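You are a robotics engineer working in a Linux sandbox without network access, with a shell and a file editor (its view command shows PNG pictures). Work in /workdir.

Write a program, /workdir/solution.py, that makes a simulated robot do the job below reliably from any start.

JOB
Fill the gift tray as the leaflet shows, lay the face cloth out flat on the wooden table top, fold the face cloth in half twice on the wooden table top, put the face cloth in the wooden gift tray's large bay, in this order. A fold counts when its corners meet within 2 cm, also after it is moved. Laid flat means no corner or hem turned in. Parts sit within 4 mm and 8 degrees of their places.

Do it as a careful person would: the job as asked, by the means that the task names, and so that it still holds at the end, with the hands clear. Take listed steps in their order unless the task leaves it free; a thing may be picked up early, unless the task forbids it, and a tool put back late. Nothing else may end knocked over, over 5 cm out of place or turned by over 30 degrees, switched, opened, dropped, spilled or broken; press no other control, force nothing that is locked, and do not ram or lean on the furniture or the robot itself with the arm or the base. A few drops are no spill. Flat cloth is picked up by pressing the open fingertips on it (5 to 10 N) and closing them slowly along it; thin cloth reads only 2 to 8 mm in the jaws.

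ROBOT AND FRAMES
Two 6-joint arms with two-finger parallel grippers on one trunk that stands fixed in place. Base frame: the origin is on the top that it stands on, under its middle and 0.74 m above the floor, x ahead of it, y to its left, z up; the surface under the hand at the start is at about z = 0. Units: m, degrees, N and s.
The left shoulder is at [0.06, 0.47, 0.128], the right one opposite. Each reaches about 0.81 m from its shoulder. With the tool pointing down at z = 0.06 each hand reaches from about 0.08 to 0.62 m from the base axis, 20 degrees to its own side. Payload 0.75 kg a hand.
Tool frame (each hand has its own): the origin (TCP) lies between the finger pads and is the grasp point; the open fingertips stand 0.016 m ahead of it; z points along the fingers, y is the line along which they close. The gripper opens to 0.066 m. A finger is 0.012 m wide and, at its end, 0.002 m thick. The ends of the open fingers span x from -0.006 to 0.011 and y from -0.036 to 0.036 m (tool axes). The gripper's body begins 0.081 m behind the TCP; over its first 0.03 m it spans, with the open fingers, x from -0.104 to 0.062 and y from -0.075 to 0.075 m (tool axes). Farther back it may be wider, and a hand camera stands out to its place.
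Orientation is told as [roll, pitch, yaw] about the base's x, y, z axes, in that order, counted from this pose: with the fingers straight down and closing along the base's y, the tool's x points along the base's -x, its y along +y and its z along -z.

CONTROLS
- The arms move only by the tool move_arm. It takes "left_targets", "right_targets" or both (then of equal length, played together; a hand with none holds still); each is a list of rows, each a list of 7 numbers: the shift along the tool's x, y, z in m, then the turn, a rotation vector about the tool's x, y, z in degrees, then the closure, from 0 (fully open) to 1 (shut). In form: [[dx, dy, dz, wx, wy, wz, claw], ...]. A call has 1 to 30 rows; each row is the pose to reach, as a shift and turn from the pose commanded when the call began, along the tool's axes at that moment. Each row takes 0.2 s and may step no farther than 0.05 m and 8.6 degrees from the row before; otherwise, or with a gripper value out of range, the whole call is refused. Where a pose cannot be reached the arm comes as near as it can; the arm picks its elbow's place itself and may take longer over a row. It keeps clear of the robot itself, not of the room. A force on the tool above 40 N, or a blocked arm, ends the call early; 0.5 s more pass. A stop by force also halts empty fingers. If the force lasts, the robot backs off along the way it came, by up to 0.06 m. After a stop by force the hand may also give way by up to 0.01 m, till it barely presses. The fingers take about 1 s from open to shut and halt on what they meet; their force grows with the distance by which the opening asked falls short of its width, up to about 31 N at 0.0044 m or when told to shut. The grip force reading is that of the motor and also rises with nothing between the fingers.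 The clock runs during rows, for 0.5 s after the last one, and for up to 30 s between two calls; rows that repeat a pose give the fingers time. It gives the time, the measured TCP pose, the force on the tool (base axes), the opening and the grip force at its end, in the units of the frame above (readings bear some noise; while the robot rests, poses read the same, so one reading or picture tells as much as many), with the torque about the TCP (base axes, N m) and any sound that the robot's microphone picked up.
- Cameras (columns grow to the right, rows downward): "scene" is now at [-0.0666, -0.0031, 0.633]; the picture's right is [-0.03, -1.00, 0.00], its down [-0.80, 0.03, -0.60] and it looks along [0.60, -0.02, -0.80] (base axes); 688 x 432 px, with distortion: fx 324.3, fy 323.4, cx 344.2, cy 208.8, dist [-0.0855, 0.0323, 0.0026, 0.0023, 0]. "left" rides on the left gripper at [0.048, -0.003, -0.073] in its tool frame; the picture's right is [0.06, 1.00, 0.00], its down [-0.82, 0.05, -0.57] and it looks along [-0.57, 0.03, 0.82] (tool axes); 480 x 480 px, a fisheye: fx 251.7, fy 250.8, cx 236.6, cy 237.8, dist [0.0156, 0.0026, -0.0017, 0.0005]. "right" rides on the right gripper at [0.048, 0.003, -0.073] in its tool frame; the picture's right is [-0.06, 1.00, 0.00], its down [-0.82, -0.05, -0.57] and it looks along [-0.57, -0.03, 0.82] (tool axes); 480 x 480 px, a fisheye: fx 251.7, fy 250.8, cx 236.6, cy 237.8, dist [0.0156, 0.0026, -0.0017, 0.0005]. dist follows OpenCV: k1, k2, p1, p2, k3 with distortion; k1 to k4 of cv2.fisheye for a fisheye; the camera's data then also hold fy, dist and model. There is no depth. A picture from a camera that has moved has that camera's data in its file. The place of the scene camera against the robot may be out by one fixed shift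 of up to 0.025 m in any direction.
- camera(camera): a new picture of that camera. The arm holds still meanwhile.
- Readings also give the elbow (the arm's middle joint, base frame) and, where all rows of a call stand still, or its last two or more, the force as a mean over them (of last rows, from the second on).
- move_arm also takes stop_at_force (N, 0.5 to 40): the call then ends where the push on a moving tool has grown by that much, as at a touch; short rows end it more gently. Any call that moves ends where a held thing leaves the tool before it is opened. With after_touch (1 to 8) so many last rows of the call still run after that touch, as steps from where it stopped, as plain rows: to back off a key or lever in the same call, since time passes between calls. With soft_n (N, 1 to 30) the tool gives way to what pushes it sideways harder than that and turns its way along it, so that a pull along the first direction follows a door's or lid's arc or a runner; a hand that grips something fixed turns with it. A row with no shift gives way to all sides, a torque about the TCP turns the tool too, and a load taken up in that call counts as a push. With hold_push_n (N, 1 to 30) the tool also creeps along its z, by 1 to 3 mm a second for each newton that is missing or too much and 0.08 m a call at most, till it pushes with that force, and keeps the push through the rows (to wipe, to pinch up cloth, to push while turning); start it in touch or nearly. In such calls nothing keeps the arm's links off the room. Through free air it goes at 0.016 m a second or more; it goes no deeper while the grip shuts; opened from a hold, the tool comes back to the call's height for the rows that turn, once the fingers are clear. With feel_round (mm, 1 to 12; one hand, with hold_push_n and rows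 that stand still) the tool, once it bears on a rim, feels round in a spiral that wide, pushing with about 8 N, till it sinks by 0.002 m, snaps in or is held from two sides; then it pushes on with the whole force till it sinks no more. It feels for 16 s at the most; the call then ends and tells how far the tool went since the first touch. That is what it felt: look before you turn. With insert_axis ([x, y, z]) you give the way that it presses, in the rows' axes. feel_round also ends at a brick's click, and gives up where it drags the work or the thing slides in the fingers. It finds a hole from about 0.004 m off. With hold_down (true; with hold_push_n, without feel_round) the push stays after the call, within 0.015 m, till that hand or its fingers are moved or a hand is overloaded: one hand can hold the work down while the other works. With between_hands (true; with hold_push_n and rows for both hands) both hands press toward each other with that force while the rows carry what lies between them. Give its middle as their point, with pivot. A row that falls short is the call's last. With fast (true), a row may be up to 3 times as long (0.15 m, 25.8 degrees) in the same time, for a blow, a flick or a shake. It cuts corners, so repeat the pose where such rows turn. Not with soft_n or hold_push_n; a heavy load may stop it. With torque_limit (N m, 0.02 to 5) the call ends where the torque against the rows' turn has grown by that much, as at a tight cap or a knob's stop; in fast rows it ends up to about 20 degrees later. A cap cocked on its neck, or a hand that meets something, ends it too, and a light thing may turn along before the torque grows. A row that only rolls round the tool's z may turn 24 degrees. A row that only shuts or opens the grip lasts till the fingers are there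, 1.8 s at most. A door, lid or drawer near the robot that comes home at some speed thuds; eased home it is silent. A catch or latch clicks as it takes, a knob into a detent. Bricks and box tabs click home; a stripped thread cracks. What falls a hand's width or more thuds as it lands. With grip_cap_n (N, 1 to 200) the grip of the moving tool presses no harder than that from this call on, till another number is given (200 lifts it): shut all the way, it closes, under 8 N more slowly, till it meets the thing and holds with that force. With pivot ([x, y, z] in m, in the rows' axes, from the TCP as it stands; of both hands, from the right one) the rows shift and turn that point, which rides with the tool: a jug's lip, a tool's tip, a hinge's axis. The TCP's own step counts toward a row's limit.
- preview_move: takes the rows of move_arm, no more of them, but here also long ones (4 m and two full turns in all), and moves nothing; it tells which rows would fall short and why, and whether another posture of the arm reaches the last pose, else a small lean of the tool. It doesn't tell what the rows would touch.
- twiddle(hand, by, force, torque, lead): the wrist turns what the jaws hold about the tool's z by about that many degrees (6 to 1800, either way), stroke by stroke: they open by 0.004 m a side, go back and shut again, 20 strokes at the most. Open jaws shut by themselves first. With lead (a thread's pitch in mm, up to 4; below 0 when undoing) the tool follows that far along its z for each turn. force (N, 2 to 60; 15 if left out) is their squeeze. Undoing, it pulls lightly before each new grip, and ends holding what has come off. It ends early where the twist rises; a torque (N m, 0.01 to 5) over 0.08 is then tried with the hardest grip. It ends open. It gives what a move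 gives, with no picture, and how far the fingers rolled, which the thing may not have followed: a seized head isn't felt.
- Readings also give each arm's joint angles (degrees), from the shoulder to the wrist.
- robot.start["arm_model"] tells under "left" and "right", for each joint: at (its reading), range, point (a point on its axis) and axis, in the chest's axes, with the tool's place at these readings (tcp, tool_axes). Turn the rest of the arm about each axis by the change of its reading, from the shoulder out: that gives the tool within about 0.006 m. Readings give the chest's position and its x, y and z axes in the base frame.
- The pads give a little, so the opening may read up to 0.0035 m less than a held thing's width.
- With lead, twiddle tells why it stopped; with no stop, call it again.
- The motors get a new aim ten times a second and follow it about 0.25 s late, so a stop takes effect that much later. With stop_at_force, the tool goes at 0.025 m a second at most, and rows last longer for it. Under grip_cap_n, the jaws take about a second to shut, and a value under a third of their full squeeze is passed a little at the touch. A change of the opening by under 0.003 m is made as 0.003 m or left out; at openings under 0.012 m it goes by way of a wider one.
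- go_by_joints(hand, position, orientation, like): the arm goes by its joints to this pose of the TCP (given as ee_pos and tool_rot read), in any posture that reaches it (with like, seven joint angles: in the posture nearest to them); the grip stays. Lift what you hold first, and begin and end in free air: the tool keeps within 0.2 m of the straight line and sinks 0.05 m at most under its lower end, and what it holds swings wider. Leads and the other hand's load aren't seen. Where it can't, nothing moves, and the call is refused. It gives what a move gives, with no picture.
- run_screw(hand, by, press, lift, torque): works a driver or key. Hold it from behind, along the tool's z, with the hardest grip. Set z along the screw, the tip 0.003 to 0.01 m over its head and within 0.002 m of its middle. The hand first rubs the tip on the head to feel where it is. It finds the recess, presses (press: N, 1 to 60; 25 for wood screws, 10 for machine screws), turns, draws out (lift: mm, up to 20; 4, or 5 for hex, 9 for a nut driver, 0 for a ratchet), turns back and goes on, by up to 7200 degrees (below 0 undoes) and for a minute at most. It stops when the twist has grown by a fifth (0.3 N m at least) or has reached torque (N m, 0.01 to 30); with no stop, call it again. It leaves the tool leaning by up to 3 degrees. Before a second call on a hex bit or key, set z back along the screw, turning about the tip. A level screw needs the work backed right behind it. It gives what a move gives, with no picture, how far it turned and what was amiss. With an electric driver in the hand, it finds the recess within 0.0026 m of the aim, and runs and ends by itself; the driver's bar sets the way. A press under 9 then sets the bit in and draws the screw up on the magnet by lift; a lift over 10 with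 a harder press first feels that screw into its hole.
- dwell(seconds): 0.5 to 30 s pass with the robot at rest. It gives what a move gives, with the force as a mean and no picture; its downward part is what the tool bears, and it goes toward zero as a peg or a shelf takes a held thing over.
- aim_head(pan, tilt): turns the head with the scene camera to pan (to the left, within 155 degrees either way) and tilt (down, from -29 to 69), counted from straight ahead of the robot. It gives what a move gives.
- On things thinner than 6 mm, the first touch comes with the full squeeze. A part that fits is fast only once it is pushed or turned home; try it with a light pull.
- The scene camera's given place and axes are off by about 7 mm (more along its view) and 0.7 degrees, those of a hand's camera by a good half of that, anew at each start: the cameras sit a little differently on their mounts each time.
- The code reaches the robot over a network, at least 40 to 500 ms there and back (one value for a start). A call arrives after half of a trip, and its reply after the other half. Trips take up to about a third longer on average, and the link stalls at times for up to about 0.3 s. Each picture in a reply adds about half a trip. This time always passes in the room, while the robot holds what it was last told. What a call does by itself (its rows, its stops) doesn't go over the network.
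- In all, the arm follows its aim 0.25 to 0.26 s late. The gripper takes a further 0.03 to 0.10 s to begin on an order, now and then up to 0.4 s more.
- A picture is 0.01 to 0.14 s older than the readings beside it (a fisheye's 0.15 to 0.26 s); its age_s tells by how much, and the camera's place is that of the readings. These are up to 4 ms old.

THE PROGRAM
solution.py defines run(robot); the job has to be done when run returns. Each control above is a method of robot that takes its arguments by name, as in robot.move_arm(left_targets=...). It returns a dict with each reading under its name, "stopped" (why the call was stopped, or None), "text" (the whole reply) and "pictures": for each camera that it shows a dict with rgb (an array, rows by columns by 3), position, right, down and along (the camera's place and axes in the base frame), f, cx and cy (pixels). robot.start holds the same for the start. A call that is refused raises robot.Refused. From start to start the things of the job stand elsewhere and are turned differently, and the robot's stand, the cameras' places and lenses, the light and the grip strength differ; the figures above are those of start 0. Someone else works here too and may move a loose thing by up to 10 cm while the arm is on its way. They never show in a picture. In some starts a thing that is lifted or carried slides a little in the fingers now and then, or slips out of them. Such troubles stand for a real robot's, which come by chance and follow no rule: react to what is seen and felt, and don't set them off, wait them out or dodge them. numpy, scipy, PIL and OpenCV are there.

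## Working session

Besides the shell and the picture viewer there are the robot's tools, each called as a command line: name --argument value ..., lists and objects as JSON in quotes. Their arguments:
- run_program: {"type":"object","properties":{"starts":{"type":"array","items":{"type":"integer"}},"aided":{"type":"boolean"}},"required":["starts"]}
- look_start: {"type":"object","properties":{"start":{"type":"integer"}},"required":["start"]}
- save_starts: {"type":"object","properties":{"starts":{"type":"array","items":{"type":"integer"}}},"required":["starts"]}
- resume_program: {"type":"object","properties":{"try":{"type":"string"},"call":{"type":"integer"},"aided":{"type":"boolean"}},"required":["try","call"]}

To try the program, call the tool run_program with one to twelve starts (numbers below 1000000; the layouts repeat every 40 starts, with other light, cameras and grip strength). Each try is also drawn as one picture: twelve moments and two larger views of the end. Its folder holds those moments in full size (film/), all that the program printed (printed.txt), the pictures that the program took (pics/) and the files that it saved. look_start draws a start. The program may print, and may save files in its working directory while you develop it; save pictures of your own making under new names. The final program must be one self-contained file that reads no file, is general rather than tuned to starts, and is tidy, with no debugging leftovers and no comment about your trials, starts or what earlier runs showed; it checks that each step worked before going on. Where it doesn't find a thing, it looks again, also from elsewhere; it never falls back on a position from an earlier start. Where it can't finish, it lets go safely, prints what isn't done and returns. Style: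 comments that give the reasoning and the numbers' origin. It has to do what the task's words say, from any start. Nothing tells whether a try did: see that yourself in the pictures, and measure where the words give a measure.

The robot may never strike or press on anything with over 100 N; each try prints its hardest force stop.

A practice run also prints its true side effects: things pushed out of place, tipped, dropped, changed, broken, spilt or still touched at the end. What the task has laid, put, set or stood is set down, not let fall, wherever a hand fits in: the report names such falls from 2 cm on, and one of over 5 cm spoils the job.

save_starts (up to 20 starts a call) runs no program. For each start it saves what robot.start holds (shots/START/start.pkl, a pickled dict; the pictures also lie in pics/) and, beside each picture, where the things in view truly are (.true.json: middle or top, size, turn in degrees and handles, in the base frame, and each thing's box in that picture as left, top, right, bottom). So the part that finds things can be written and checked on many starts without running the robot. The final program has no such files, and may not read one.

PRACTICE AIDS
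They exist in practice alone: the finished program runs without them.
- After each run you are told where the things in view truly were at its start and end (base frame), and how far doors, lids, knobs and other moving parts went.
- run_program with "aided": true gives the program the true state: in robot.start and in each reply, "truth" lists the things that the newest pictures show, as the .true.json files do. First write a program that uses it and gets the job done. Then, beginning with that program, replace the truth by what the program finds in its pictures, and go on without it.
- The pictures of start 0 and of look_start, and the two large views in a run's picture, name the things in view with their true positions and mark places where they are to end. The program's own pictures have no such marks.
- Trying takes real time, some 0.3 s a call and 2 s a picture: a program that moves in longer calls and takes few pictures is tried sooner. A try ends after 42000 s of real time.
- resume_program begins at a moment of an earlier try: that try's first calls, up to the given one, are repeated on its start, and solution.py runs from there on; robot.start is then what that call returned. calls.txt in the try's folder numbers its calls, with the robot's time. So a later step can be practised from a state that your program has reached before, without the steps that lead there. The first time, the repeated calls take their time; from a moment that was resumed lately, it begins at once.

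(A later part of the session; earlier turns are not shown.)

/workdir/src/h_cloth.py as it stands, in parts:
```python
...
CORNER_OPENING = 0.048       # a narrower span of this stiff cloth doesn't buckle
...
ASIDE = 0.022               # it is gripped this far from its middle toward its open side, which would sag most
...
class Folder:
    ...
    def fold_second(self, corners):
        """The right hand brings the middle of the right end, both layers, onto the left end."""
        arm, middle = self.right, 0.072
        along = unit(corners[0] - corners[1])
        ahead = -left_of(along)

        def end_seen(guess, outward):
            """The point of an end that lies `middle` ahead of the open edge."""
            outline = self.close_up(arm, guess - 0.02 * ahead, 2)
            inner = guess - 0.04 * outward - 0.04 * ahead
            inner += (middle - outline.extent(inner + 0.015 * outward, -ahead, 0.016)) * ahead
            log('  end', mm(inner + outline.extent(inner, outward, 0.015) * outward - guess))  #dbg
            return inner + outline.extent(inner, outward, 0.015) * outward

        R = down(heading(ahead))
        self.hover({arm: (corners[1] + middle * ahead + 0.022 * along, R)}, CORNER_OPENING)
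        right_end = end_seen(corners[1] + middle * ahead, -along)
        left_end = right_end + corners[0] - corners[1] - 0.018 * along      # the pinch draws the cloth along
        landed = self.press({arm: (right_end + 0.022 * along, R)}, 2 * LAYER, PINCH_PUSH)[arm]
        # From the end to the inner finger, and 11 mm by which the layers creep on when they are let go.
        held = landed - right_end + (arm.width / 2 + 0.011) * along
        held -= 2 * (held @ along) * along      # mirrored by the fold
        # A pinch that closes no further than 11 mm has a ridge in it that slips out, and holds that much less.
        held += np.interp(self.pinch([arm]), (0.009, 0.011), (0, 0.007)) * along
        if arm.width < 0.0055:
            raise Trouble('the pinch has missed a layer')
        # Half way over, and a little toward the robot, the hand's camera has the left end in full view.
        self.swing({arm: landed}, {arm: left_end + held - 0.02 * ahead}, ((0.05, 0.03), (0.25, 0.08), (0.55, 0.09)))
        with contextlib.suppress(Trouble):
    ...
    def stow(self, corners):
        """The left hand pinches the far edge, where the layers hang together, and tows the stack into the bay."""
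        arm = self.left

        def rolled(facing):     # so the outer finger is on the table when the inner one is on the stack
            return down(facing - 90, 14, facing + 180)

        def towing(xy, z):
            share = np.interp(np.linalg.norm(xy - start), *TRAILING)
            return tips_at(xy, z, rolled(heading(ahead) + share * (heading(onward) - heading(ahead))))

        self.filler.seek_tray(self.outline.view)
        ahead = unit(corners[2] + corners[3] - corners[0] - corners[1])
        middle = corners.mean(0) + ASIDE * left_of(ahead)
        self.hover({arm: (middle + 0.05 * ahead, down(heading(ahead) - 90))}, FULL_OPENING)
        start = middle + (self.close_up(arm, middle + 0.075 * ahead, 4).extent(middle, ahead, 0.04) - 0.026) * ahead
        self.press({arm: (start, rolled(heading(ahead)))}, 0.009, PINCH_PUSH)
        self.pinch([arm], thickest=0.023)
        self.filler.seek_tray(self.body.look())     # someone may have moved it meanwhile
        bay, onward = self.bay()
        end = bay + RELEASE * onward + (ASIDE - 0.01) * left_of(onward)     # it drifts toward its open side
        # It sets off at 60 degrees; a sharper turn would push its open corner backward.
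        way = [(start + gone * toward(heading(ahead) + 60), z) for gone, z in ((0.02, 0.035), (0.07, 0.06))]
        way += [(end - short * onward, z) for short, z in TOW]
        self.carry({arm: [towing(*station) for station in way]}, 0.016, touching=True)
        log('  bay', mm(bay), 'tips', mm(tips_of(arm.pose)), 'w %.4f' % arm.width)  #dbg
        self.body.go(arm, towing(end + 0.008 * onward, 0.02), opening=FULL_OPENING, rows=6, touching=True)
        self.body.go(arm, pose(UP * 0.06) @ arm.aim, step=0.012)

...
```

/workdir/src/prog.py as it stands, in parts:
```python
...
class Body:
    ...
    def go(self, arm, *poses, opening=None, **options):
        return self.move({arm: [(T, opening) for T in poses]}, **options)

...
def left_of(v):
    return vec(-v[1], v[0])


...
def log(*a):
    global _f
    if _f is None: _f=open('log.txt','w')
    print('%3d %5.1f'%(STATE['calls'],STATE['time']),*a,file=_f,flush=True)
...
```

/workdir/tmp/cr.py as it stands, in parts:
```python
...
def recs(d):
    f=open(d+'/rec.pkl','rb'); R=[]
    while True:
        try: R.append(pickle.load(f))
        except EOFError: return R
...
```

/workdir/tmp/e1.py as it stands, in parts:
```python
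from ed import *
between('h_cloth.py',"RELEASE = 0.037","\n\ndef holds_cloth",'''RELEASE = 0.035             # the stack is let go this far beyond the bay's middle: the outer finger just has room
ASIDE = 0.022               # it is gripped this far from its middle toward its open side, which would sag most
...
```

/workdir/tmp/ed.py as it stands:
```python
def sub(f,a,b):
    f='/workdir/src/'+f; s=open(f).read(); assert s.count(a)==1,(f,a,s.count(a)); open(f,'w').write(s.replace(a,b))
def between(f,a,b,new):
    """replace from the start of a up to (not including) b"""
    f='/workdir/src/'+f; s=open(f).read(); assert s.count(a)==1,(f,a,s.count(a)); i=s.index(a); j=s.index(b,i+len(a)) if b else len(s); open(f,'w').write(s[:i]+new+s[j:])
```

```bash
cd /workdir; cat > tmp/w7.py <<'E'
import sys,re,glob,numpy as np,ast,pickle,os
sys.path.insert(0,'/workdir/tmp')
from cr import *
rows=[]
for run in sys.argv[1:]:
  for d in sorted(glob.glob('/workdir/runs/%s*/'%run)):
    if not os.path.exists(d+'rec.pkl'): continue
    L=open(d+'/log.txt').read().split('\n')
    if not [l for l in L if 'REL step2' in l]: continue
    if os.path.exists(d+'tr.pkl'): T=pickle.load(open(d+'tr.pkl','rb'))
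    else:
        T=[(r[0],([t for t in r[2].get('truth',[]) if t['name']=='face cloth'] or [None])[0],{k:v for k,v in r[2].items() if k not in('pictures','truth','text')}) for r in recs(d)]; pickle.dump(T,open(d+'tr.pkl','wb'))
    a=int([l for l in L if 'REL step1' in l][-1].split()[0]); b=int([l for l in L if 'REL step2' in l][0].split()[0]); 
    if b<a: continue
    n=int([l for l in L if 'fold2 held' in l][0].split()[0]); p=[l for l in L if ' pinched ' in l and a<int(l.split()[0])<b][0]; w0=float(p.split(' w ')[1].split()[0])*1000; p=int(p.split()[0])
    l=int([l for l in L if ' landed ' in l and a<int(l.split()[0])<b][0].split()[0])
    C=lambda k:np.array(T[k][1]['own_corners'])*1000; m=lambda k:T[k][1]['centre'][1]*1000-C(k)[3,1]
    rows.append((w0,(C(b)[0]-C(b)[3])[1],(C(b)[1]-C(b)[3])[1],m(n),m(n+1),m(b),(C(n+1)-C(n))[3,1],(C(p)-C(l))[3,1],(C(p+1)-C(p))[3,1],(C(n)-C(p+1))[3,1],C(p)[0,2],(C(n)[0]-C(n)[3])[1],(C(n+1)[0]-C(n+1)[3])[1],C(l)[1,2],T[l][2]['right_grip_width']*1000,d.split('/')[-2]))
print('   w0    c0    c1  mPre mOpen  mEnd dragO dragP dragL dragS  z0p  c0pre c0open z1 wPress')
for r in sorted(rows): print(' '.join('%5.1f'%x for x in r[:-1]),r[-1])
E
python3 tmp/w7.py 081 087 091 106
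```

```text
   w0    c0    c1  mPre mOpen  mEnd dragO dragP dragL dragS  z0p  c0pre c0open z1 wPress
  6.6   5.0  15.0 -70.0 -68.0 -62.0  -3.0 -16.0  -1.0   0.0   3.0 -83.0 -75.0  18.0  45.8 081_start27
  6.7  -3.0   8.0 -69.0 -68.0 -65.0  -5.0 -16.0   0.0   2.0   3.0 -80.0 -72.0  18.0  47.4 087_start52
  7.0   0.0  12.0 -73.0 -72.0 -66.0  -3.0 -17.0  -2.0  -1.0   3.0 -79.0 -70.0  21.0  47.2 081_start31
  7.3   8.0  12.0 -71.0 -70.0 -65.0  -6.0 -15.0  -2.0   0.0   3.0 -87.0 -75.0  15.0  48.2 091_start69
  7.4  -1.0  11.0 -72.0 -69.0 -65.0  -3.0 -15.0  -2.0  -1.0   3.0 -86.0 -72.0  15.0  48.1 091_start62
  7.5 -74.0   8.0 -73.0 -70.0 -67.0  -8.0 -15.0  -2.0   0.0   3.0 -89.0 -75.0  17.0  47.3 087_start50
  7.5   3.0  14.0 -69.0 -69.0 -65.0  -5.0 -16.0  -2.0   0.0   3.0 -82.0 -74.0  20.0  48.3 106_start155
  7.8  -6.0   4.0 -76.0 -74.0 -70.0  -6.0 -16.0  -2.0   0.0   3.0 -90.0 -75.0  21.0  48.1 087_start42
  7.8   1.0  13.0 -71.0 -70.0 -64.0  -3.0 -17.0  -2.0   0.0   3.0 -85.0 -77.0  21.0  48.4 081_start30
  7.8   7.0  18.0 -70.0 -68.0 -63.0  -6.0 -15.0  -1.0   0.0   3.0 -76.0 -67.0  17.0  47.3 091_start79
  7.9   6.0  17.0 -69.0 -67.0 -63.0  -8.0 -15.0  -3.0  -1.0   3.0 -79.0 -69.0  19.0  47.8 091_start56
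  8.0  -4.0  15.0 -71.0 -70.0 -66.0  -2.0 -12.0  -1.0   0.0  14.0 -71.0 -57.0   8.0  47.7 087_start48
  8.0  -3.0   9.0 -74.0 -70.0 -67.0  -6.0 -17.0  -5.0   0.0   3.0 -81.0 -71.0  20.0  48.3 081_start37
  8.0   3.0  15.0 -71.0 -69.0 -64.0  -6.0 -15.0  -2.0   0.0   3.0 -80.0 -72.0  18.0  48.3 091_start60
  8.1  -2.0  10.0 -75.0 -71.0 -67.0  -3.0 -14.0  -4.0   1.0   3.0 -88.0 -77.0  15.0  48.6 106_start107
  8.1  -1.0   9.0 -73.0 -69.0 -65.0  -9.0 -12.0  -2.0   0.0   3.0 -86.0 -75.0  22.0  48.2 106_start101
  8.1  -1.0  12.0 -74.0 -72.0 -67.0  -5.0 -13.0  -2.0   0.0   3.0 -83.0 -74.0  21.0  47.0 087_start47
  8.2   1.0  14.0 -71.0 -69.0 -65.0  -6.0 -16.0  -2.0   0.0   4.0 -77.0 -67.0  19.0  47.1 106_start122
  8.3 -65.0   3.0 -71.0 -67.0 -67.0  -3.0 -13.0  -2.0   0.0   3.0 -87.0 -75.0  21.0  47.6 081_start25
  8.3  -2.0  10.0 -74.0 -73.0 -68.0  -3.0 -13.0  -2.0   0.0   4.0 -81.0 -72.0  18.0  47.6 106_start135
  8.4  -1.0   8.0 -72.0 -70.0 -65.0  -8.0 -10.0  -1.0   0.0   5.0 -86.0 -77.0  19.0  47.5 106_start127
  8.4   1.0  12.0 -69.0 -67.0 -63.0  -6.0 -12.0  -2.0   0.0   3.0 -82.0 -72.0  21.0  47.3 087_start41
  8.5   1.0  12.0 -74.0 -71.0 -66.0  -5.0 -14.0  -3.0   0.0   3.0 -80.0 -69.0  15.0  47.6 091_start53
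  8.7  -1.0  12.0 -72.0 -69.0 -65.0  -5.0 -12.0  -2.0   0.0   3.0 -80.0 -69.0  17.0  47.0 091_start73
  8.9   0.0  11.0 -73.0 -70.0 -66.0  -6.0 -15.0  -2.0   0.0   3.0 -81.0 -72.0  23.0  47.5 087_start51
  9.0  -4.0   8.0 -75.0 -71.0 -68.0  -7.0 -13.0  -2.0   0.0   3.0 -84.0 -73.0  18.0  48.1 081_start34
  9.0   3.0  16.0 -69.0 -66.0 -62.0  -6.0 -15.0  -4.0   0.0   3.0 -80.0 -73.0  17.0  47.9 106_start157
  9.0   4.0  15.0 -69.0 -67.0 -62.0  -3.0 -11.0  -2.0   0.0   3.0 -82.0 -75.0  17.0  46.4 106_start131
  9.2  -2.0  12.0 -70.0 -66.0 -63.0   0.0 -14.0   0.0  -1.0   3.0 -84.0 -70.0  22.0  48.1 091_start65
  9.4   1.0   7.0 -69.0 -68.0 -64.0   1.0 -15.0  -2.0   1.0   3.0 -92.0 -89.0  17.0  47.5 081_start38
  9.4   1.0  10.0 -72.0 -70.0 -66.0  -7.0 -18.0   0.0   0.0   3.0 -78.0 -70.0  18.0  46.6 081_start36
 10.3  -2.0  10.0 -69.0 -69.0 -64.0  -1.0 -14.0  -1.0   0.0   3.0 -84.0 -74.0  20.0  46.2 106_start124
 10.9 -12.0   8.0 -72.0 -68.0 -68.0   3.0 -16.0   0.0   4.0  18.0 -73.0 -13.0  16.0  46.5 081_start29
 10.9   9.0  21.0 -67.0 -65.0 -59.0  -7.0 -16.0  -2.0   0.0   3.0 -75.0 -68.0  20.0  46.2 087_start44
 11.2  -3.0  11.0 -72.0 -68.0 -68.0   0.0 -12.0  -1.0  -1.0  22.0 -64.0  -4.0  19.0  47.5 091_start74
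 11.2  -2.0  12.0 -71.0 -67.0 -67.0  -2.0 -10.0  -2.0   0.0  19.0 -67.0  -2.0  16.0  47.0 091_start68
 11.3  -4.0  11.0 -72.0 -68.0 -68.0  -1.0 -13.0  -1.0  -1.0  23.0 -60.0  -4.0  20.0  48.4 087_start49
 11.6  13.0  25.0 -65.0 -64.0 -59.0  -7.0 -14.0  -2.0  -2.0   3.0 -76.0 -64.0  21.0  46.6 106_start153
 11.8   0.0  12.0 -69.0 -65.0 -65.0  -1.0 -10.0  -1.0   0.0  21.0 -57.0   0.0  21.0  48.5 087_start43
 12.1  14.0  18.0 -65.0 -59.0 -60.0  -9.0 -13.0  -5.0   2.0  16.0 -86.0 -83.0  18.0  45.6 081_start33
 12.2  -1.0  14.0 -72.0 -68.0 -68.0  -1.0 -11.0  -5.0   0.0  19.0 -63.0  -1.0  22.0  47.3 091_start75
 12.3  -1.0  14.0 -67.0 -63.0 -63.0  -4.0 -12.0  -3.0   0.0  23.0 -59.0   0.0  19.0  47.9 087_start46
 12.4  -5.0  14.0 -75.0 -70.0 -70.0  -6.0 -14.0  -1.0   0.0  21.0 -66.0  -6.0  16.0  47.4 106_start120
 13.0   2.0  21.0 -70.0 -67.0 -67.0   2.0 -14.0  -7.0  -3.0  18.0 -58.0   2.0  19.0  45.6 087_start45
 13.2  -4.0  11.0 -70.0 -66.0 -67.0  -2.0  -9.0  -6.0   0.0  16.0 -66.0  -5.0  14.0  48.4 106_start128
```

```bash
cd /workdir/tmp; python3 - <<'E'
from ed import *
sub('h_cloth.py','arm, middle = self.right, 0.072\n','arm, middle = self.right, 0.072\n        inset = CORNER_OPENING / 2 + 0.0005     # the outer finger comes down on the very rim, which keeps that down\n')
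sub('h_cloth.py','middle * ahead + 0.022 * along, R)','middle * ahead + inset * along, R)')
sub('h_cloth.py','(right_end + 0.022 * along, R)','(right_end + inset * along, R)')
sub('h_cloth.py',"and 11 mm by which the layers creep on when they are let go.","and 14 mm by which the layers creep on when let go and when towed.")
sub('h_cloth.py','(arm.width / 2 + 0.011) * along','(arm.width / 2 + 0.014) * along')
sub('h_cloth.py','(ASIDE - 0.01) * left_of(onward)     # it drifts toward its open side','(ASIDE - 0.015) * left_of(onward)    # the pinch splays its open side')
E
cd ..; cat tmp/main_cloth.py; python3 build.py dev tmp/main_cloth.py
```

```text
def run(robot):
    body=Body(Spy(robot)); tray=calibrate(body); checkpoint('cal',body,tray)
    f=Folder(body,Filler(body,tray))
    try:
        f.fold_and_stow(); f.overview(5); rel('end')
    except (Trouble,robot.Refused) as t:
        log('GAVE UP',t); body.look()
```

run_program --starts '[120,128,153,68,74,75,43,44,45,46,49,29]' --aided true

```text
start 120: the program ran to its end; ended at 232 s after 150 calls; force stops 0; side effects: none; picture: runs/107_start120/film.png
truly, at the start (base frame, m): wooden gift tray middle [0.31, 0.455, 0.018], turned -90.0 degrees; slatted soap dish middle [0.486, 0.535, 0.024], turned -90.0 degrees; blossom bath soap middle [0.486, 0.445, 0.021], turned -90.0 degrees; hand balm tin middle [0.479, 0.377, 0.025], turned -112.0 degrees; face cloth middle [0.468, -0.38, 0.007], its own corners [[0.454, -0.43, 0.008], [0.617, -0.527, 0.024], [0.384, -0.352, 0.008], [0.354, -0.215, 0.003]], 63% lying open; wooden table top top [0.346, 0.12, 0.0], turned -90.0 degrees; wooden gift tray's large bay top [0.31, 0.502, 0.006], turned -90.0 degrees; gift board middle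 [0.486, 0.45, 0.004], turned -90.0 degrees; bath gift leaflet middle [0.636, 0.55, 0.133], turned -90.0 degrees
truly, at the end (base frame, m): wooden gift tray middle [0.31, 0.455, 0.018], turned -90.0 degrees; slatted soap dish middle [0.486, 0.535, 0.024], turned -90.0 degrees; blossom bath soap middle [0.486, 0.445, 0.021], turned -90.0 degrees; hand balm tin middle [0.479, 0.377, 0.025], turned -112.0 degrees; face cloth middle [0.318, 0.499, 0.02], its own corners [[0.242, 0.44, 0.031], [0.231, 0.442, 0.023], [0.232, 0.443, 0.016], [0.242, 0.44, 0.009]], 26% lying open; wooden table top top [0.346, 0.12, 0.0], turned -90.0 degrees; wooden gift tray's large bay top [0.31, 0.502, 0.006], turned -90.0 degrees; microwave door middle [0.346, -0.804, 0.311], turned to 0.0 degrees (shut 0.0, open 100.0); gift board middle [0.486, 0.45, 0.004], turned -90.0 degrees; bath gift leaflet middle [0.636, 0.55, 0.133], turned -90.0 degrees; top left sink unit drawer middle [0.375, -0.891, 0.047], slid to 0.0 (shut 0.0, open 0.475)
truly, parts that move: microwave door turns from 0 (shut) to 100 (open) degrees: 0 at the start, 0 to 0 on the way, 0 at the end; top left sink unit drawer slides from 0 (shut) to 475 (open) mm: 0 at the start, 0 to 0 on the way, 0 at the end

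start 128: the program ran to its end; ended at 245 s after 153 calls; force stops 0; side effects: none; picture: runs/107_start128/film.png
truly, at the start (base frame, m): wooden gift tray middle [0.316, 0.39, 0.018], turned -90.0 degrees; slatted soap dish middle [0.486, 0.485, 0.024], turned -90.0 degrees; blossom bath soap middle [0.486, 0.395, 0.021], turned -90.0 degrees; hand balm tin middle [0.469, 0.248, 0.021], turned 28.0 degrees; face cloth middle [0.39, -0.416, 0.007], its own corners [[0.381, -0.468, 0.008], [0.551, -0.55, 0.024], [0.304, -0.395, 0.008], [0.262, -0.261, 0.003]], 62% lying open; wooden table top top [0.346, 0.07, 0.0], turned -90.0 degrees; wooden gift tray's large bay top [0.316, 0.437, 0.006], turned -90.0 degrees; gift board middle [0.486, 0.4, 0.004], turned -90.0 degrees; bath gift leaflet middle [0.636, 0.5, 0.133], turned -90.0 degrees
truly, at the end (base frame, m): wooden gift tray middle [0.316, 0.39, 0.018], turned -90.0 degrees; slatted soap dish middle [0.486, 0.485, 0.024], turned -90.0 degrees; blossom bath soap middle [0.486, 0.395, 0.021], turned -90.0 degrees; hand balm tin middle [0.469, 0.248, 0.021], turned 28.0 degrees; face cloth middle [0.322, 0.44, 0.02], its own corners [[0.249, 0.373, 0.03], [0.237, 0.377, 0.021], [0.243, 0.38, 0.014], [0.258, 0.379, 0.009]], 27% lying open; wooden table top top [0.346, 0.07, 0.0], turned -90.0 degrees; wooden gift tray's large bay top [0.316, 0.437, 0.006], turned -90.0 degrees; microwave door middle [0.346, -0.854, 0.311], turned to 0.0 degrees (shut 0.0, open 100.0); gift board middle [0.486, 0.4, 0.004], turned -90.0 degrees; bath gift leaflet middle [0.636, 0.5, 0.133], turned -90.0 degrees
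truly, parts that move: microwave door turns from 0 (shut) to 100 (open) degrees: 0 at the start, 0 to 0 on the way, 0 at the end

start 153: the program ran to its end; ended at 299 s after 171 calls; force stops 0; side effects: none; picture: runs/107_start153/film.png
truly, at the start (base frame, m): wooden gift tray middle [0.316, 0.34, 0.018], turned -90.0 degrees; slatted soap dish middle [0.486, 0.435, 0.024], turned -90.0 degrees; blossom bath soap middle [0.476, 0.332, 0.021], turned 104.0 degrees; hand balm tin middle [0.468, 0.232, 0.025], turned -146.0 degrees; face cloth middle [0.409, -0.477, 0.007], its own corners [[0.414, -0.529, 0.008], [0.6, -0.563, 0.024], [0.32, -0.48, 0.008], [0.244, -0.362, 0.003]], 62% lying open; wooden table top top [0.346, 0.02, 0.0], turned -90.0 degrees; wooden gift tray's large bay top [0.316, 0.387, 0.006], turned -90.0 degrees; gift board middle [0.486, 0.35, 0.004], turned -90.0 degrees; bath gift leaflet middle [0.636, 0.45, 0.133], turned -90.0 degrees
truly, at the end (base frame, m): wooden gift tray middle [0.316, 0.34, 0.018], turned -90.0 degrees; slatted soap dish middle [0.486, 0.435, 0.024], turned -90.0 degrees; blossom bath soap middle [0.476, 0.332, 0.021], turned 104.0 degrees; hand balm tin middle [0.468, 0.232, 0.025], turned -146.0 degrees; face cloth middle [0.325, 0.382, 0.019], its own corners [[0.246, 0.33, 0.027], [0.237, 0.327, 0.023], [0.235, 0.326, 0.015], [0.252, 0.322, 0.009]], 27% lying open; wooden table top top [0.346, 0.02, 0.0], turned -90.0 degrees; wooden gift tray's large bay top [0.316, 0.387, 0.006], turned -90.0 degrees; bath gift leaflet middle [0.636, 0.45, 0.133], turned -90.0 degrees; microwave door middle [0.346, -0.904, 0.311], turned to 0.0 degrees (shut 0.0, open 100.0);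 gift board middle [0.486, 0.35, 0.004], turned -90.0 degrees
truly, parts that move: microwave door turns from 0 (shut) to 100 (open) degrees: 0 at the start, 0 to 0 on the way, 0 at the end
Trying again, since the face cloth was not held

start 68: the program ran to its end; ended at 237 s after 150 calls; force stops 0; side effects: none; picture: runs/107_start68/film.png
truly, at the start (base frame, m): wooden gift tray middle [0.316, 0.44, 0.018], turned -90.0 degrees; slatted soap dish middle [0.486, 0.535, 0.024], turned -90.0 degrees; blossom bath soap middle [0.486, 0.445, 0.021], turned -90.0 degrees; hand balm tin middle [0.486, 0.36, 0.025], turned -90.0 degrees; face cloth middle [0.427, -0.33, 0.007], its own corners [[0.411, -0.379, 0.008], [0.569, -0.484, 0.024], [0.345, -0.298, 0.008], [0.321, -0.159, 0.003]], 62% lying open; wooden table top top [0.346, 0.12, 0.0], turned -90.0 degrees; wooden gift tray's large bay top [0.316, 0.487, 0.006], turned -90.0 degrees; microwave door middle [0.346, -0.804, 0.311], turned to 0.0 degrees (shut 0.0, open 100.0); gift board middle [0.486, 0.45, 0.004], turned -90.0 degrees; top left sink unit drawer middle [0.375, -0.891, 0.047], slid to 0.0 (shut 0.0, open 0.475)
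truly, at the end (base frame, m): wooden gift tray middle [0.316, 0.44, 0.018], turned -90.0 degrees; slatted soap dish middle [0.486, 0.535, 0.024], turned -90.0 degrees; blossom bath soap middle [0.486, 0.445, 0.021], turned -90.0 degrees; hand balm tin middle [0.486, 0.36, 0.025], turned -90.0 degrees; face cloth middle [0.325, 0.486, 0.019], its own corners [[0.249, 0.429, 0.03], [0.24, 0.429, 0.022], [0.238, 0.428, 0.015], [0.252, 0.424, 0.009]], 27% lying open; wooden table top top [0.346, 0.12, 0.0], turned -90.0 degrees; wooden gift tray's large bay top [0.316, 0.487, 0.006], turned -90.0 degrees; microwave door middle [0.346, -0.804, 0.311], turned to 0.0 degrees (shut 0.0, open 100.0); gift board middle [0.486, 0.45, 0.004], turned -90.0 degrees; microwave turntable middle [0.511, -0.812, 0.219], turned to 0.0 degrees (shut 0.0, open 90.0); bath gift leaflet middle [0.636, 0.55, 0.133], turned -90.0 degrees; top left sink unit drawer middle [0.375, -0.891, 0.047], slid to 0.0 (shut 0.0, open 0.475)
truly, parts that move: microwave door turns from 0 (shut) to 100 (open) degrees: 0 at the start, 0 to 0 on the way, 0 at the end; top left sink unit drawer slides from 0 (shut) to 475 (open) mm: 0 at the start, 0 to 0 on the way, 0 at the end; microwave turntable turns from 0 (shut) to 90 (open) degrees: 0 at the start, 0 to 0 on the way, 0 at the end

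start 74: the program ran to its end; ended at 256 s after 149 calls; force stops 0; side effects: none; picture: runs/107_start74/film.png
truly, at the start (base frame, m): wooden gift tray middle [0.316, 0.44, 0.018], turned -90.0 degrees; slatted soap dish middle [0.486, 0.535, 0.024], turned -90.0 degrees; blossom bath soap middle [0.486, 0.445, 0.021], turned -90.0 degrees; hand balm tin middle [0.486, 0.36, 0.025], turned -90.0 degrees; face cloth middle [0.389, -0.367, 0.007], its own corners [[0.374, -0.417, 0.008], [0.534, -0.518, 0.024], [0.305, -0.337, 0.008], [0.279, -0.199, 0.003]], 62% lying open; wooden table top top [0.346, 0.12, 0.0], turned -90.0 degrees; wooden gift tray's large bay top [0.316, 0.487, 0.006], turned -90.0 degrees
truly, at the end (base frame, m): wooden gift tray middle [0.316, 0.44, 0.018], turned -90.0 degrees; slatted soap dish middle [0.486, 0.535, 0.024], turned -90.0 degrees; blossom bath soap middle [0.486, 0.445, 0.021], turned -90.0 degrees; hand balm tin middle [0.486, 0.36, 0.025], turned -90.0 degrees; face cloth middle [0.324, 0.485, 0.019], its own corners [[0.248, 0.44, 0.029], [0.238, 0.429, 0.022], [0.236, 0.427, 0.015], [0.254, 0.419, 0.009]], 27% lying open; wooden table top top [0.346, 0.12, 0.0], turned -90.0 degrees; wooden gift tray's large bay top [0.316, 0.487, 0.006], turned -90.0 degrees; microwave door middle [0.346, -0.804, 0.311], turned to 0.0 degrees (shut 0.0, open 100.0); gift board middle [0.486, 0.45, 0.004], turned -90.0 degrees; microwave turntable middle [0.511, -0.812, 0.219], turned to 0.0 degrees (shut 0.0, open 90.0); bath gift leaflet middle [0.636, 0.55, 0.133], turned -90.0 degrees
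truly, parts that move: microwave door turns from 0 (shut) to 100 (open) degrees: 0 at the start, 0 to 0 on the way, 0 at the end; top left sink unit drawer slides from 0 (shut) to 475 (open) mm: 0 at the start, 0 to 0 on the way, 0 at the end; microwave turntable turns from 0 (shut) to 90 (open) degrees: 0 at the start, 0 to 0 on the way, 0 at the end

start 75: the program ran to its end; ended at 262 s after 143 calls; force stops 0; side effects: none; picture: runs/107_start75/film.png
truly, at the start (base frame, m): wooden gift tray middle [0.311, 0.374, 0.018], turned 92.0 degrees; slatted soap dish middle [0.486, 0.535, 0.024], turned -90.0 degrees; blossom bath soap middle [0.486, 0.445, 0.021], turned -90.0 degrees; hand balm tin middle [0.475, 0.38, 0.025], turned 170.0 degrees; face cloth middle [0.414, -0.384, 0.007], its own corners [[0.399, -0.434, 0.008], [0.559, -0.535, 0.024], [0.33, -0.354, 0.008], [0.304, -0.216, 0.003]], 62% lying open; wooden table top top [0.346, 0.12, 0.0], turned -90.0 degrees; wooden gift tray's large bay top [0.313, 0.327, 0.006], turned 92.0 degrees; gift board middle [0.486, 0.45, 0.004], turned -90.0 degrees; bath gift leaflet middle [0.649, 0.556, 0.133], turned -89.0 degrees
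truly, at the end (base frame, m): wooden gift tray middle [0.311, 0.374, 0.018], turned 92.0 degrees; slatted soap dish middle [0.486, 0.535, 0.024], turned -90.0 degrees; blossom bath soap middle [0.486, 0.445, 0.021], turned -90.0 degrees; hand balm tin middle [0.475, 0.38, 0.025], turned 170.0 degrees; face cloth middle [0.319, 0.33, 0.019], its own corners [[0.238, 0.275, 0.03], [0.229, 0.283, 0.019], [0.23, 0.279, 0.014], [0.246, 0.272, 0.009]], 27% lying open; wooden table top top [0.346, 0.12, 0.0], turned -90.0 degrees; wooden gift tray's large bay top [0.313, 0.327, 0.006], turned 92.0 degrees; microwave door middle [0.346, -0.804, 0.311], turned to 0.0 degrees (shut 0.0, open 100.0); gift board middle [0.486, 0.45, 0.004], turned -90.0 degrees; microwave turntable middle [0.511, -0.812, 0.219], turned to 0.0 degrees (shut 0.0, open 90.0); bath gift leaflet middle [0.649, 0.556, 0.133], turned -89.0 degrees
truly, parts that move: microwave door turns from 0 (shut) to 100 (open) degrees: 0 at the start, 0 to 0 on the way, 0 at the end; top left sink unit drawer slides from 0 (shut) to 475 (open) mm: 0 at the start, 0 to 0 on the way, 0 at the end; microwave turntable turns from 0 (shut) to 90 (open) degrees: 0 at the start, 0 to 0 on the way, 0 at the end

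start 43: the program ran to its end; ended at 237 s after 153 calls; force stops 0; side effects: none; picture: runs/107_start43/film.png
truly, at the start (base frame, m): wooden gift tray middle [0.316, 0.44, 0.018], turned -90.0 degrees; slatted soap dish middle [0.485, 0.568, 0.024], turned -19.0 degrees; blossom bath soap middle [0.486, 0.445, 0.021], turned -90.0 degrees; hand balm tin middle [0.486, 0.36, 0.025], turned -90.0 degrees; face cloth middle [0.404, -0.328, 0.007], its own corners [[0.391, -0.378, 0.008], [0.556, -0.472, 0.024], [0.319, -0.301, 0.008], [0.287, -0.164, 0.003]], 62% lying open; wooden table top top [0.346, 0.12, 0.0], turned -90.0 degrees; wooden gift tray's large bay top [0.316, 0.487, 0.006], turned -90.0 degrees; microwave door middle [0.346, -0.804, 0.311], turned to 0.0 degrees (shut 0.0, open 100.0); gift board middle [0.486, 0.45, 0.004], turned -90.0 degrees
truly, at the end (base frame, m): wooden gift tray middle [0.316, 0.44, 0.018], turned -90.0 degrees; slatted soap dish middle [0.485, 0.568, 0.024], turned -19.0 degrees; blossom bath soap middle [0.486, 0.445, 0.021], turned -90.0 degrees; hand balm tin middle [0.486, 0.36, 0.025], turned -90.0 degrees; face cloth middle [0.324, 0.492, 0.019], its own corners [[0.243, 0.439, 0.029], [0.234, 0.445, 0.021], [0.234, 0.44, 0.016], [0.246, 0.435, 0.009]], 27% lying open; wooden table top top [0.346, 0.12, 0.0], turned -90.0 degrees; wooden gift tray's large bay top [0.316, 0.487, 0.006], turned -90.0 degrees; microwave door middle [0.346, -0.804, 0.311], turned to 0.0 degrees (shut 0.0, open 100.0); gift board middle [0.486, 0.45, 0.004], turned -90.0 degrees; bath gift leaflet middle [0.642, 0.558, 0.133], turned -89.0 degrees; top left sink unit drawer middle [0.375, -0.891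, 0.047], slid to 0.0 (shut 0.0, open 0.475)
truly, parts that move: microwave door turns from 0 (shut) to 100 (open) degrees: 0 at the start, 0 to 0 on the way, 0 at the end; top left sink unit drawer slides from 0 (shut) to 475 (open) mm: 0 at the start, 0 to 0 on the way, 0 at the end

start 44: the program ran to its end; ended at 225 s after 149 calls; force stops 0; side effects: none; picture: runs/107_start44/film.png
truly, at the start (base frame, m): wooden gift tray middle [0.316, 0.44, 0.018], turned -90.0 degrees; slatted soap dish middle [0.486, 0.535, 0.024], turned -90.0 degrees; blossom bath soap middle [0.486, 0.445, 0.021], turned -90.0 degrees; hand balm tin middle [0.513, 0.206, 0.017], turned 143.0 degrees; face cloth middle [0.466, -0.383, 0.007], its own corners [[0.457, -0.434, 0.008], [0.628, -0.515, 0.024], [0.38, -0.362, 0.008], [0.337, -0.228, 0.003]], 62% lying open; wooden table top top [0.346, 0.12, 0.0], turned -90.0 degrees; wooden gift tray's large bay top [0.316, 0.487, 0.006], turned -90.0 degrees; gift board middle [0.486, 0.45, 0.004], turned -90.0 degrees; bath gift leaflet middle [0.643, 0.548, 0.133], turned -89.0 degrees
truly, at the end (base frame, m): wooden gift tray middle [0.316, 0.44, 0.018], turned -90.0 degrees; slatted soap dish middle [0.486, 0.535, 0.024], turned -90.0 degrees; blossom bath soap middle [0.486, 0.445, 0.021], turned -90.0 degrees; hand balm tin middle [0.513, 0.206, 0.017], turned 143.0 degrees; face cloth middle [0.321, 0.493, 0.019], its own corners [[0.243, 0.429, 0.029], [0.232, 0.435, 0.021], [0.238, 0.438, 0.015], [0.249, 0.433, 0.009]], 28% lying open; wooden table top top [0.346, 0.12, 0.0], turned -90.0 degrees; wooden gift tray's large bay top [0.316, 0.487, 0.006], turned -90.0 degrees;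 microwave door middle [0.346, -0.804, 0.311], turned to 0.0 degrees (shut 0.0, open 100.0); gift board middle [0.486, 0.45, 0.004], turned -90.0 degrees; bath gift leaflet middle [0.643, 0.548, 0.133], turned -89.0 degrees
truly, parts that move: microwave door turns from 0 (shut) to 100 (open) degrees: 0 at the start, 0 to 0 on the way, 0 at the end; top left sink unit drawer slides from 0 (shut) to 475 (open) mm: 0 at the start, 0 to 0 on the way, 0 at the end

start 45: the program ran to its end; ended at 241 s after 149 calls; force stops 0; side effects: none; picture: runs/107_start45/film.png
truly, at the start (base frame, m): wooden gift tray middle [0.316, 0.44, 0.018], turned -90.0 degrees; slatted soap dish middle [0.486, 0.535, 0.024], turned -90.0 degrees; blossom bath soap middle [0.486, 0.445, 0.021], turned -90.0 degrees; hand balm tin middle [0.468, 0.321, 0.025], turned -104.0 degrees; face cloth middle [0.432, -0.371, 0.007], its own corners [[0.433, -0.423, 0.008], [0.616, -0.472, 0.024], [0.344, -0.367, 0.008], [0.277, -0.244, 0.003]], 62% lying open; wooden table top top [0.346, 0.12, 0.0], turned -90.0 degrees; wooden gift tray's large bay top [0.316, 0.487, 0.006], turned -90.0 degrees; gift board middle [0.486, 0.45, 0.004], turned -90.0 degrees; bath gift leaflet middle [0.648, 0.547, 0.133], turned -89.0 degrees
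truly, at the end (base frame, m): wooden gift tray middle [0.316, 0.44, 0.018], turned -90.0 degrees; slatted soap dish middle [0.486, 0.535, 0.024], turned -90.0 degrees; blossom bath soap middle [0.486, 0.445, 0.021], turned -90.0 degrees; hand balm tin middle [0.468, 0.321, 0.025], turned -104.0 degrees; face cloth middle [0.32, 0.491, 0.019], its own corners [[0.239, 0.443, 0.03], [0.23, 0.442, 0.023], [0.229, 0.441, 0.016], [0.241, 0.438, 0.009]], 28% lying open; wooden table top top [0.346, 0.12, 0.0], turned -90.0 degrees; wooden gift tray's large bay top [0.316, 0.487, 0.006], turned -90.0 degrees; microwave door middle [0.346, -0.804, 0.311], turned to 0.0 degrees (shut 0.0, open 100.0); gift board middle [0.486, 0.45, 0.004], turned -90.0 degrees; bath gift leaflet middle [0.648, 0.547, 0.133], turned -89.0 degrees
truly, parts that move: top left sink unit drawer slides from 0 (shut) to 475 (open) mm: 0 at the start, 0 to 0 on the way, 0 at the end; microwave door turns from 0 (shut) to 100 (open) degrees: 0 at the start, 0 to 0 on the way, 0 at the end

start 46: the program ran to its end; ended at 224 s after 149 calls; force stops 0; side effects: none; picture: runs/107_start46/film.png
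truly, at the start (base frame, m): wooden gift tray middle [0.316, 0.44, 0.018], turned -90.0 degrees; slatted soap dish middle [0.474, 0.566, 0.02], turned -170.0 degrees; blossom bath soap middle [0.486, 0.445, 0.021], turned -90.0 degrees; hand balm tin middle [0.499, 0.38, 0.025], turned 95.0 degrees; face cloth middle [0.404, -0.35, 0.007], its own corners [[0.391, -0.401, 0.008], [0.554, -0.497, 0.024], [0.32, -0.323, 0.008], [0.289, -0.185, 0.003]], 61% lying open; wooden table top top [0.346, 0.12, 0.0], turned -90.0 degrees; wooden gift tray's large bay top [0.316, 0.487, 0.006], turned -90.0 degrees; gift board middle [0.486, 0.45, 0.004], turned -90.0 degrees; bath gift leaflet middle [0.636, 0.55, 0.133], turned -90.0 degrees
truly, at the end (base frame, m): wooden gift tray middle [0.316, 0.44, 0.018], turned -90.0 degrees; slatted soap dish middle [0.474, 0.566, 0.02], turned -170.0 degrees; blossom bath soap middle [0.486, 0.445, 0.021], turned -90.0 degrees; hand balm tin middle [0.499, 0.38, 0.025], turned 95.0 degrees; face cloth middle [0.324, 0.487, 0.019], its own corners [[0.246, 0.432, 0.032], [0.236, 0.438, 0.021], [0.232, 0.435, 0.016], [0.245, 0.43, 0.009]], 27% lying open; wooden table top top [0.346, 0.12, 0.0], turned -90.0 degrees; wooden gift tray's large bay top [0.316, 0.487, 0.006], turned -90.0 degrees; microwave door middle [0.346, -0.804, 0.311], turned to 0.0 degrees (shut 0.0, open 100.0); gift board middle [0.486, 0.45, 0.004], turned -90.0 degrees; bath gift leaflet middle [0.636, 0.55, 0.133], turned -90.0 degrees; top left sink unit drawer middle [0.375, -0.891, 0.047], slid to 0.0 (shut 0.0, open 0.475)
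truly, parts that move: microwave door turns from 0 (shut) to 100 (open) degrees: 0 at the start, 0 to 0 on the way, 0 at the end; top left sink unit drawer slides from 0 (shut) to 475 (open) mm: 0 at the start, 0 to 0 on the way, 0 at the end

start 49: the program ran to its end; ended at 255 s after 152 calls; force stops 0; side effects: none; picture: runs/107_start49/film.png
truly, at the start (base frame, m): wooden gift tray middle [0.316, 0.44, 0.018], turned -90.0 degrees; slatted soap dish middle [0.486, 0.535, 0.024], turned -90.0 degrees; blossom bath soap middle [0.486, 0.445, 0.021], turned -90.0 degrees; hand balm tin middle [0.465, 0.379, 0.025], turned 169.0 degrees; face cloth middle [0.375, -0.344, 0.007], its own corners [[0.348, -0.389, 0.008], [0.478, -0.527, 0.024], [0.301, -0.294, 0.008], [0.31, -0.154, 0.003]], 62% lying open; wooden table top top [0.346, 0.12, 0.0], turned -90.0 degrees; wooden gift tray's large bay top [0.316, 0.487, 0.006], turned -90.0 degrees; microwave door middle [0.346, -0.804, 0.311], turned to 0.0 degrees (shut 0.0, open 100.0); gift board middle [0.486, 0.45, 0.004], turned -90.0 degrees; bath gift leaflet middle [0.636, 0.55, 0.133], turned -90.0 degrees; top left sink unit drawer middle [0.375, -0.891, 0.047], slid to 0.0 (shut 0.0, open 0.475)
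truly, at the end (base frame, m): wooden gift tray middle [0.316, 0.44, 0.018], turned -90.0 degrees; slatted soap dish middle [0.486, 0.535, 0.024], turned -90.0 degrees; blossom bath soap middle [0.486, 0.445, 0.021], turned -90.0 degrees; hand balm tin middle [0.465, 0.379, 0.025], turned 169.0 degrees; face cloth middle [0.322, 0.486, 0.02], its own corners [[0.243, 0.437, 0.03], [0.233, 0.435, 0.023], [0.231, 0.434, 0.016], [0.243, 0.431, 0.009]], 26% lying open; wooden table top top [0.346, 0.12, 0.0], turned -90.0 degrees; wooden gift tray's large bay top [0.316, 0.487, 0.006], turned -90.0 degrees; microwave door middle [0.346, -0.804, 0.311], turned to 0.0 degrees (shut 0.0, open 100.0); gift board middle [0.486, 0.45, 0.004], turned -90.0 degrees; bath gift leaflet middle [0.636, 0.55, 0.133], turned -90.0 degrees
truly, parts that move: microwave door turns from 0 (shut) to 100 (open) degrees: 0 at the start, 0 to 0 on the way, 0 at the end; top left sink unit drawer slides from 0 (shut) to 475 (open) mm: 0 at the start, 0 to 0 on the way, 0 at the end

start 29: the program ran to its end; ended at 233 s after 147 calls; force stops 0; side effects: none; picture: runs/107_start29/film.png
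truly, at the start (base frame, m): wooden gift tray middle [0.316, 0.44, 0.018], turned -90.0 degrees; slatted soap dish middle [0.486, 0.535, 0.024], turned -90.0 degrees; blossom bath soap middle [0.486, 0.445, 0.021], turned -90.0 degrees; hand balm tin middle [0.49, 0.328, 0.025], turned -98.0 degrees; face cloth middle [0.423, -0.361, 0.007], its own corners [[0.422, -0.413, 0.008], [0.603, -0.468, 0.024], [0.334, -0.355, 0.008], [0.272, -0.229, 0.003]], 62% lying open; wooden table top top [0.346, 0.12, 0.0], turned -90.0 degrees; wooden gift tray's large bay top [0.316, 0.487, 0.006], turned -90.0 degrees; gift board middle [0.486, 0.45, 0.004], turned -90.0 degrees; bath gift leaflet middle [0.636, 0.55, 0.133], turned -90.0 degrees
truly, at the end (base frame, m): wooden gift tray middle [0.316, 0.44, 0.018], turned -90.0 degrees; slatted soap dish middle [0.486, 0.535, 0.024], turned -90.0 degrees; blossom bath soap middle [0.486, 0.445, 0.021], turned -90.0 degrees; hand balm tin middle [0.49, 0.328, 0.025], turned -98.0 degrees; face cloth middle [0.324, 0.491, 0.018], its own corners [[0.249, 0.43, 0.031], [0.237, 0.435, 0.023], [0.239, 0.438, 0.016], [0.249, 0.432, 0.009]], 27% lying open; wooden table top top [0.346, 0.12, 0.0], turned -90.0 degrees; wooden gift tray's large bay top [0.316, 0.487, 0.006], turned -90.0 degrees; microwave door middle [0.346, -0.804, 0.311], turned to 0.0 degrees (shut 0.0, open 100.0); gift board middle [0.486, 0.45, 0.004], turned -90.0 degrees; bath gift leaflet middle [0.636, 0.55, 0.133], turned -90.0 degrees; top left sink unit drawer middle [0.375, -0.891, 0.047], slid to 0.0 (shut 0.0, open 0.475)
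truly, parts that move: microwave door turns from 0 (shut) to 100 (open) degrees: 0 at the start, 0 to 0 on the way, 0 at the end; top left sink unit drawer slides from 0 (shut) to 475 (open) mm: 0 at the start, 0 to 0 on the way, 0 at the end
```

```bash
cd /workdir; python3 tmp/fs.py 107; python3 tmp/w7.py 107; python3 tmp/w5.py 107; grep -B14 -A6 TROUBLE runs/107_start153/log.txt | cut -c1-170
```

```text
107/120  F1 w(  5,  6) L(  1,  6) R( -2, 11) | F2 w(  9) c0(  1, -2) c1( -1, 10) c2( -4,  7) max 12 | ST w( 19) d0( -1,  2) d2(  7,  3) max 11  
107/128  F1 w(  5,  5) L( -2,  7) R( -1,  8) | F2 w( 11) c0( -6,  4) c1( -6, 17) c2( -6,  7) max 18 | ST w( 20) d0( -0,  5) d2(  7,  8) max 21 regrip None [13.2] 
107/153  F1 w(  5,  6) L( -1,  9) R( -8, 13) | F2 w(  8) c0(  5, -0) c1( -2,  9) c2( -2, 10) max 12 | ST w( 21) d0(  3,  6) d2(  6,  7) max 17 sweep  the face cloth was not held
107/29   F1 w(  5,  6) L( -1,  5) R(  0, 10) | F2 w( 10) c0( -4, -4) c1( -4,  9) c2( -4,  6) max 13 | ST w( 20) d0(  2,  4) d2( 10,  4) max 13  
107/43   F1 w(  5,  6) L( -1,  7) R(  1, 14) | F2 w(  8) c0(  2,  2) c1(  0,  9) c2( -5,  7) max  9 | ST w( 18) d0(  2,  1) d2( 10,  5) max 16  
107/44   F1 w(  5,  4) L( -0,  7) R(  2,  8) | F2 w( 11) c0( -6,  4) c1( -4, 16) c2( -5,  8) max 16 | ST w( 18) d0(  2,  2) d2( 10,  3) max 17 regrip slip [16.0 14.3] 
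107/45   F1 w(  5,  5) L( -2,  8) R( -4, 10) | F2 w(  7) c0(  2, -3) c1( -2,  9) c2( -5,  8) max 13 | ST w( 21) d0(  3,  5) d2(  8,  4) max 12 regrip slip [7.4 6.5] 
107/46   F1 w(  5,  6) L( -2,  9) R( -1, 10) | F2 w(  9) c0(  2, -3) c1(  0,  8) c2( -5,  9) max 14 | ST w( 19) d0(  0,  2) d2( 10,  4) max 14  
107/49   F1 w(  5,  7) L( -1,  8) R( -5, 10) | F2 w(  8) c0(  3, -2) c1( -1, 10) c2( -4,  8) max 13 | ST w( 21) d0(  3,  2) d2(  7,  4) max 12  
107/68   F1 w(  5,  5) L( -5,  7) R( -1,  9) | F2 w(  8) c0( -2, -5) c1( -5,  6) c2( -7,  8) max 14 | ST w( 19) d0(  7,  8) d2( 11,  6) max 15  
107/74   F1 w(  5,  5) L(  0,  9) R( -3, 12) | F2 w(  9) c0(  5, -0) c1( -1,  8) c2( -3, 10) max 13 | ST w( 20) d0( 16,  6) d2( 11,  8) max 22  
107/75   F1 w(  5,  5) L( -1, 10) R(  3, 11) | F2 w(  8) c0(  1, -0) c1(  0, 10) c2( -4,  9) max 10 | ST w( 20) d0(  2,  8) d2( 11,  7) max 20  
f1L ( -1,  8)+-(  1,  1) f1R ( -1, 11)+-(  3,  2) e2 (  0, -1)+-(  4,  3) c1 ( -2, 10)+-(  2,  3) st (  3,  4)+-(  4,  2) end ( 13, 16)+-(  2,  3)
   w0    c0    c1  mPre mOpen  mEnd dragO dragP dragL dragS  z0p  c0pre c0open z1 wPress
  7.2  -3.0   9.0 -74.0 -72.0 -67.0  -4.0 -15.0  -2.0   0.0   4.0 -85.0 -77.0  17.0  48.0 107_start45
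  7.5 -67.0   9.0 -73.0 -69.0 -68.0  -7.0 -15.0  -3.0   0.0   3.0 -86.0 -73.0  15.0  48.6 107_start153
  7.8  -5.0   6.0 -76.0 -73.0 -69.0  -8.0 -15.0  -1.0   0.0   3.0 -89.0 -78.0  19.0  48.2 107_start68
  7.8   0.0  10.0 -73.0 -69.0 -65.0  -9.0 -13.0  -2.0   0.0   3.0 -88.0 -77.0  24.0  45.7 107_start75
  8.2  -2.0  10.0 -74.0 -69.0 -66.0  -9.0 -14.0  -2.0  -1.0   4.0 -82.0 -71.0  16.0  48.8 107_start49
  8.5   2.0   9.0 -73.0 -72.0 -67.0  -7.0 -14.0  -2.0   0.0   4.0 -86.0 -80.0  22.0  48.5 107_start43
  8.6   0.0   8.0 -73.0 -71.0 -67.0  -4.0 -14.0   0.0   0.0   3.0 -84.0 -74.0  19.0  47.2 107_start74
  8.8  -3.0   8.0 -73.0 -70.0 -66.0  -4.0 -14.0  -2.0   0.0   3.0 -90.0 -80.0  21.0  48.6 107_start46
  9.2  -2.0  10.0 -73.0 -70.0 -66.0  -6.0 -15.0  -2.0   0.0   3.0 -87.0 -77.0  18.0  46.8 107_start120
  9.8  -4.0   9.0 -73.0 -72.0 -66.0  -3.0 -16.0   0.0   0.0   3.0 -89.0 -78.0  19.0  47.9 107_start29
 10.9   4.0  16.0 -72.0 -70.0 -66.0  -2.0 -15.0  -4.0   0.0   3.0 -81.0 -72.0  20.0  46.2 107_start44
 11.2   4.0  17.0 -69.0 -68.0 -65.0  -7.0 -14.0  -1.0   0.0   3.0 -84.0 -80.0  19.0  47.4 107_start128
  w0   w1   w2  held comp raw0 raw1-c2 c1-c0 stR stL z0
  7.2   7.2   7.2 -64.2   0.0  -3.0   1.0  12.0  10.0   8.0  21.0 107_start45 -0.3 1.7 5.6 1
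  7.5   7.5   7.5 -62.8   0.0  -0.1   0.0   9.1  13.1   9.0  18.0 107_start153 -0.1 0.0 7.1 2
  7.8   7.6   7.6 -64.7   0.0  -5.0  -1.0  10.9   9.0   6.9  21.0 107_start68 0.6 2.1 6.2 1
  7.8   7.7   7.5 -63.0   0.0  -0.0  -0.0  10.0  11.0  10.0  21.0 107_start75 0.7 1.7 6.0 1
  8.2   8.2   7.8 -63.4   0.0  -2.0   2.0  12.0  10.0   8.0  21.0 107_start49 0.3 0.5 5.6 1
  8.5   7.4   7.4 -64.3   0.0   2.0   2.0   7.0  14.0   7.0  18.0 107_start43 0.8 1.6 6.2 1
  8.6   7.9   7.9 -65.3   0.0  -0.1  -1.0   8.2  12.1   9.0  21.0 107_start74 1.6 3.3 6.6 1
  8.8   8.4   8.4 -64.1   0.0  -3.1  -1.1  11.1  10.0   9.1  21.0 107_start46 2.3 1.6 6.1 1
  9.2   8.8   8.8 -61.0   0.7  -2.7   3.4  12.0  11.0   6.0  22.0 107_start120 2.0 -0.1 6.8 1
  9.8   8.4   8.4 -61.5   2.8  -6.8   1.2  13.0  10.0   5.0  21.0 107_start29 -2.1 1.8 6.1 1
 10.9  10.4   9.5 -54.5   6.7  -2.9   2.2  12.1   8.1   7.0  18.0 107_start44 -0.1 -0.5 6.4 1
 11.2  10.0  10.0 -57.1   7.0  -2.9   3.1  13.0   8.0   7.0  20.0 107_start128 1.2 2.0 6.3 1
 37  62.2    l rejoin aim [310.0 600.0 240.0] err [0.4 -1.2 -0.2](-0.0 0.2 -0.4) w 0.0660 
 38  63.3    r rejoin aim [330.0 -520.0 260.0] err [-0.3 0.4 1.4](0.2 -0.1 -0.2) w 0.0660 
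 39  63.3   see over area 0.0517 c3[5.8 0.5] | true [[414, -529, 8], [600, -563, 24], [320, -480, 8], [244, -362, 3]] 0.62
 39  63.3 flatten 1 0 0.0517 []
 40  66.2    r 7 aim [286.7 -379.5 86.0] err [1.8 -0.3 1.3](-0.2 -0.1 0.2) w 0.0479 
 42  67.6   see right area 0.0120 c3[1.4 -0.1] | true [[414, -529, 8], [600, -563, 24], [320, -480, 8], [244, -362, 3]] 0.62
 42  67.6   agree 4.6
 42  67.6 corner right [245.4 -362.1] from guess [-4.4 -0.6] 88 0.3
 43  69.5    r 2 aim [282.3 -380.0 36.0] err [-0.2 0.5 0.9](-0.1 0.2 -0.7) w 0.0479 
 44  71.0    r 3 aim [282.3 -380.0 20.0] err [-0.2 -0.3 1.1](-0.0 -0.3 0.2) w 0.0479 
 45  72.8 landed right [-0.1 -0.3 5.3] [-0.5, 0.6, 11.6]
 46  76.1 pinched right w 0.0000 [280.0 -378.9 5.5] 16.4
 47  77.6   STOP stopped (right hand): the held thing left the tool; the commanded pose is now the measured one
 47  77.6    r rejoin aim [282.6 -380.2 33.5] err [-1.6 -0.8 -1.9](0.1 0.0 0.2) w 0.0000 slip
 47  77.6 TROUBLE the face cloth was not held
 50  81.8    r rejoin aim [281.0 -380.9 91.6] err [-2.0 -0.6 -2.5](0.1 0.1 0.4) w 0.0299 
 51  84.1    l 7 aim [310.0 600.0 240.0] err [0.1 0.1 -0.2](0.4 0.2 -0.4) w 0.0660 
 51  84.1    r 7 aim [330.0 -520.0 260.0] err [-1.2 -0.6 -2.7](-0.2 0.3 -0.1) w 0.0299 
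 52  85.2    l rejoin aim [310.0 600.0 240.0] err [0.1 0.1 -0.2](0.3 0.2 -0.2) w 0.0660 
 53  86.2    r rejoin aim [330.0 -520.0 260.0] err [-0.4 -0.2 -1.5](0.1 0.1 0.4) w 0.0299 
 54  86.2   see over area 0.0546 c3[2.5 2.2] c0[7.7 4.4] | true [[320, -631, 3], [595, -564, 23], [319, -475, 9], [240, -362, 3]] 0.66
```

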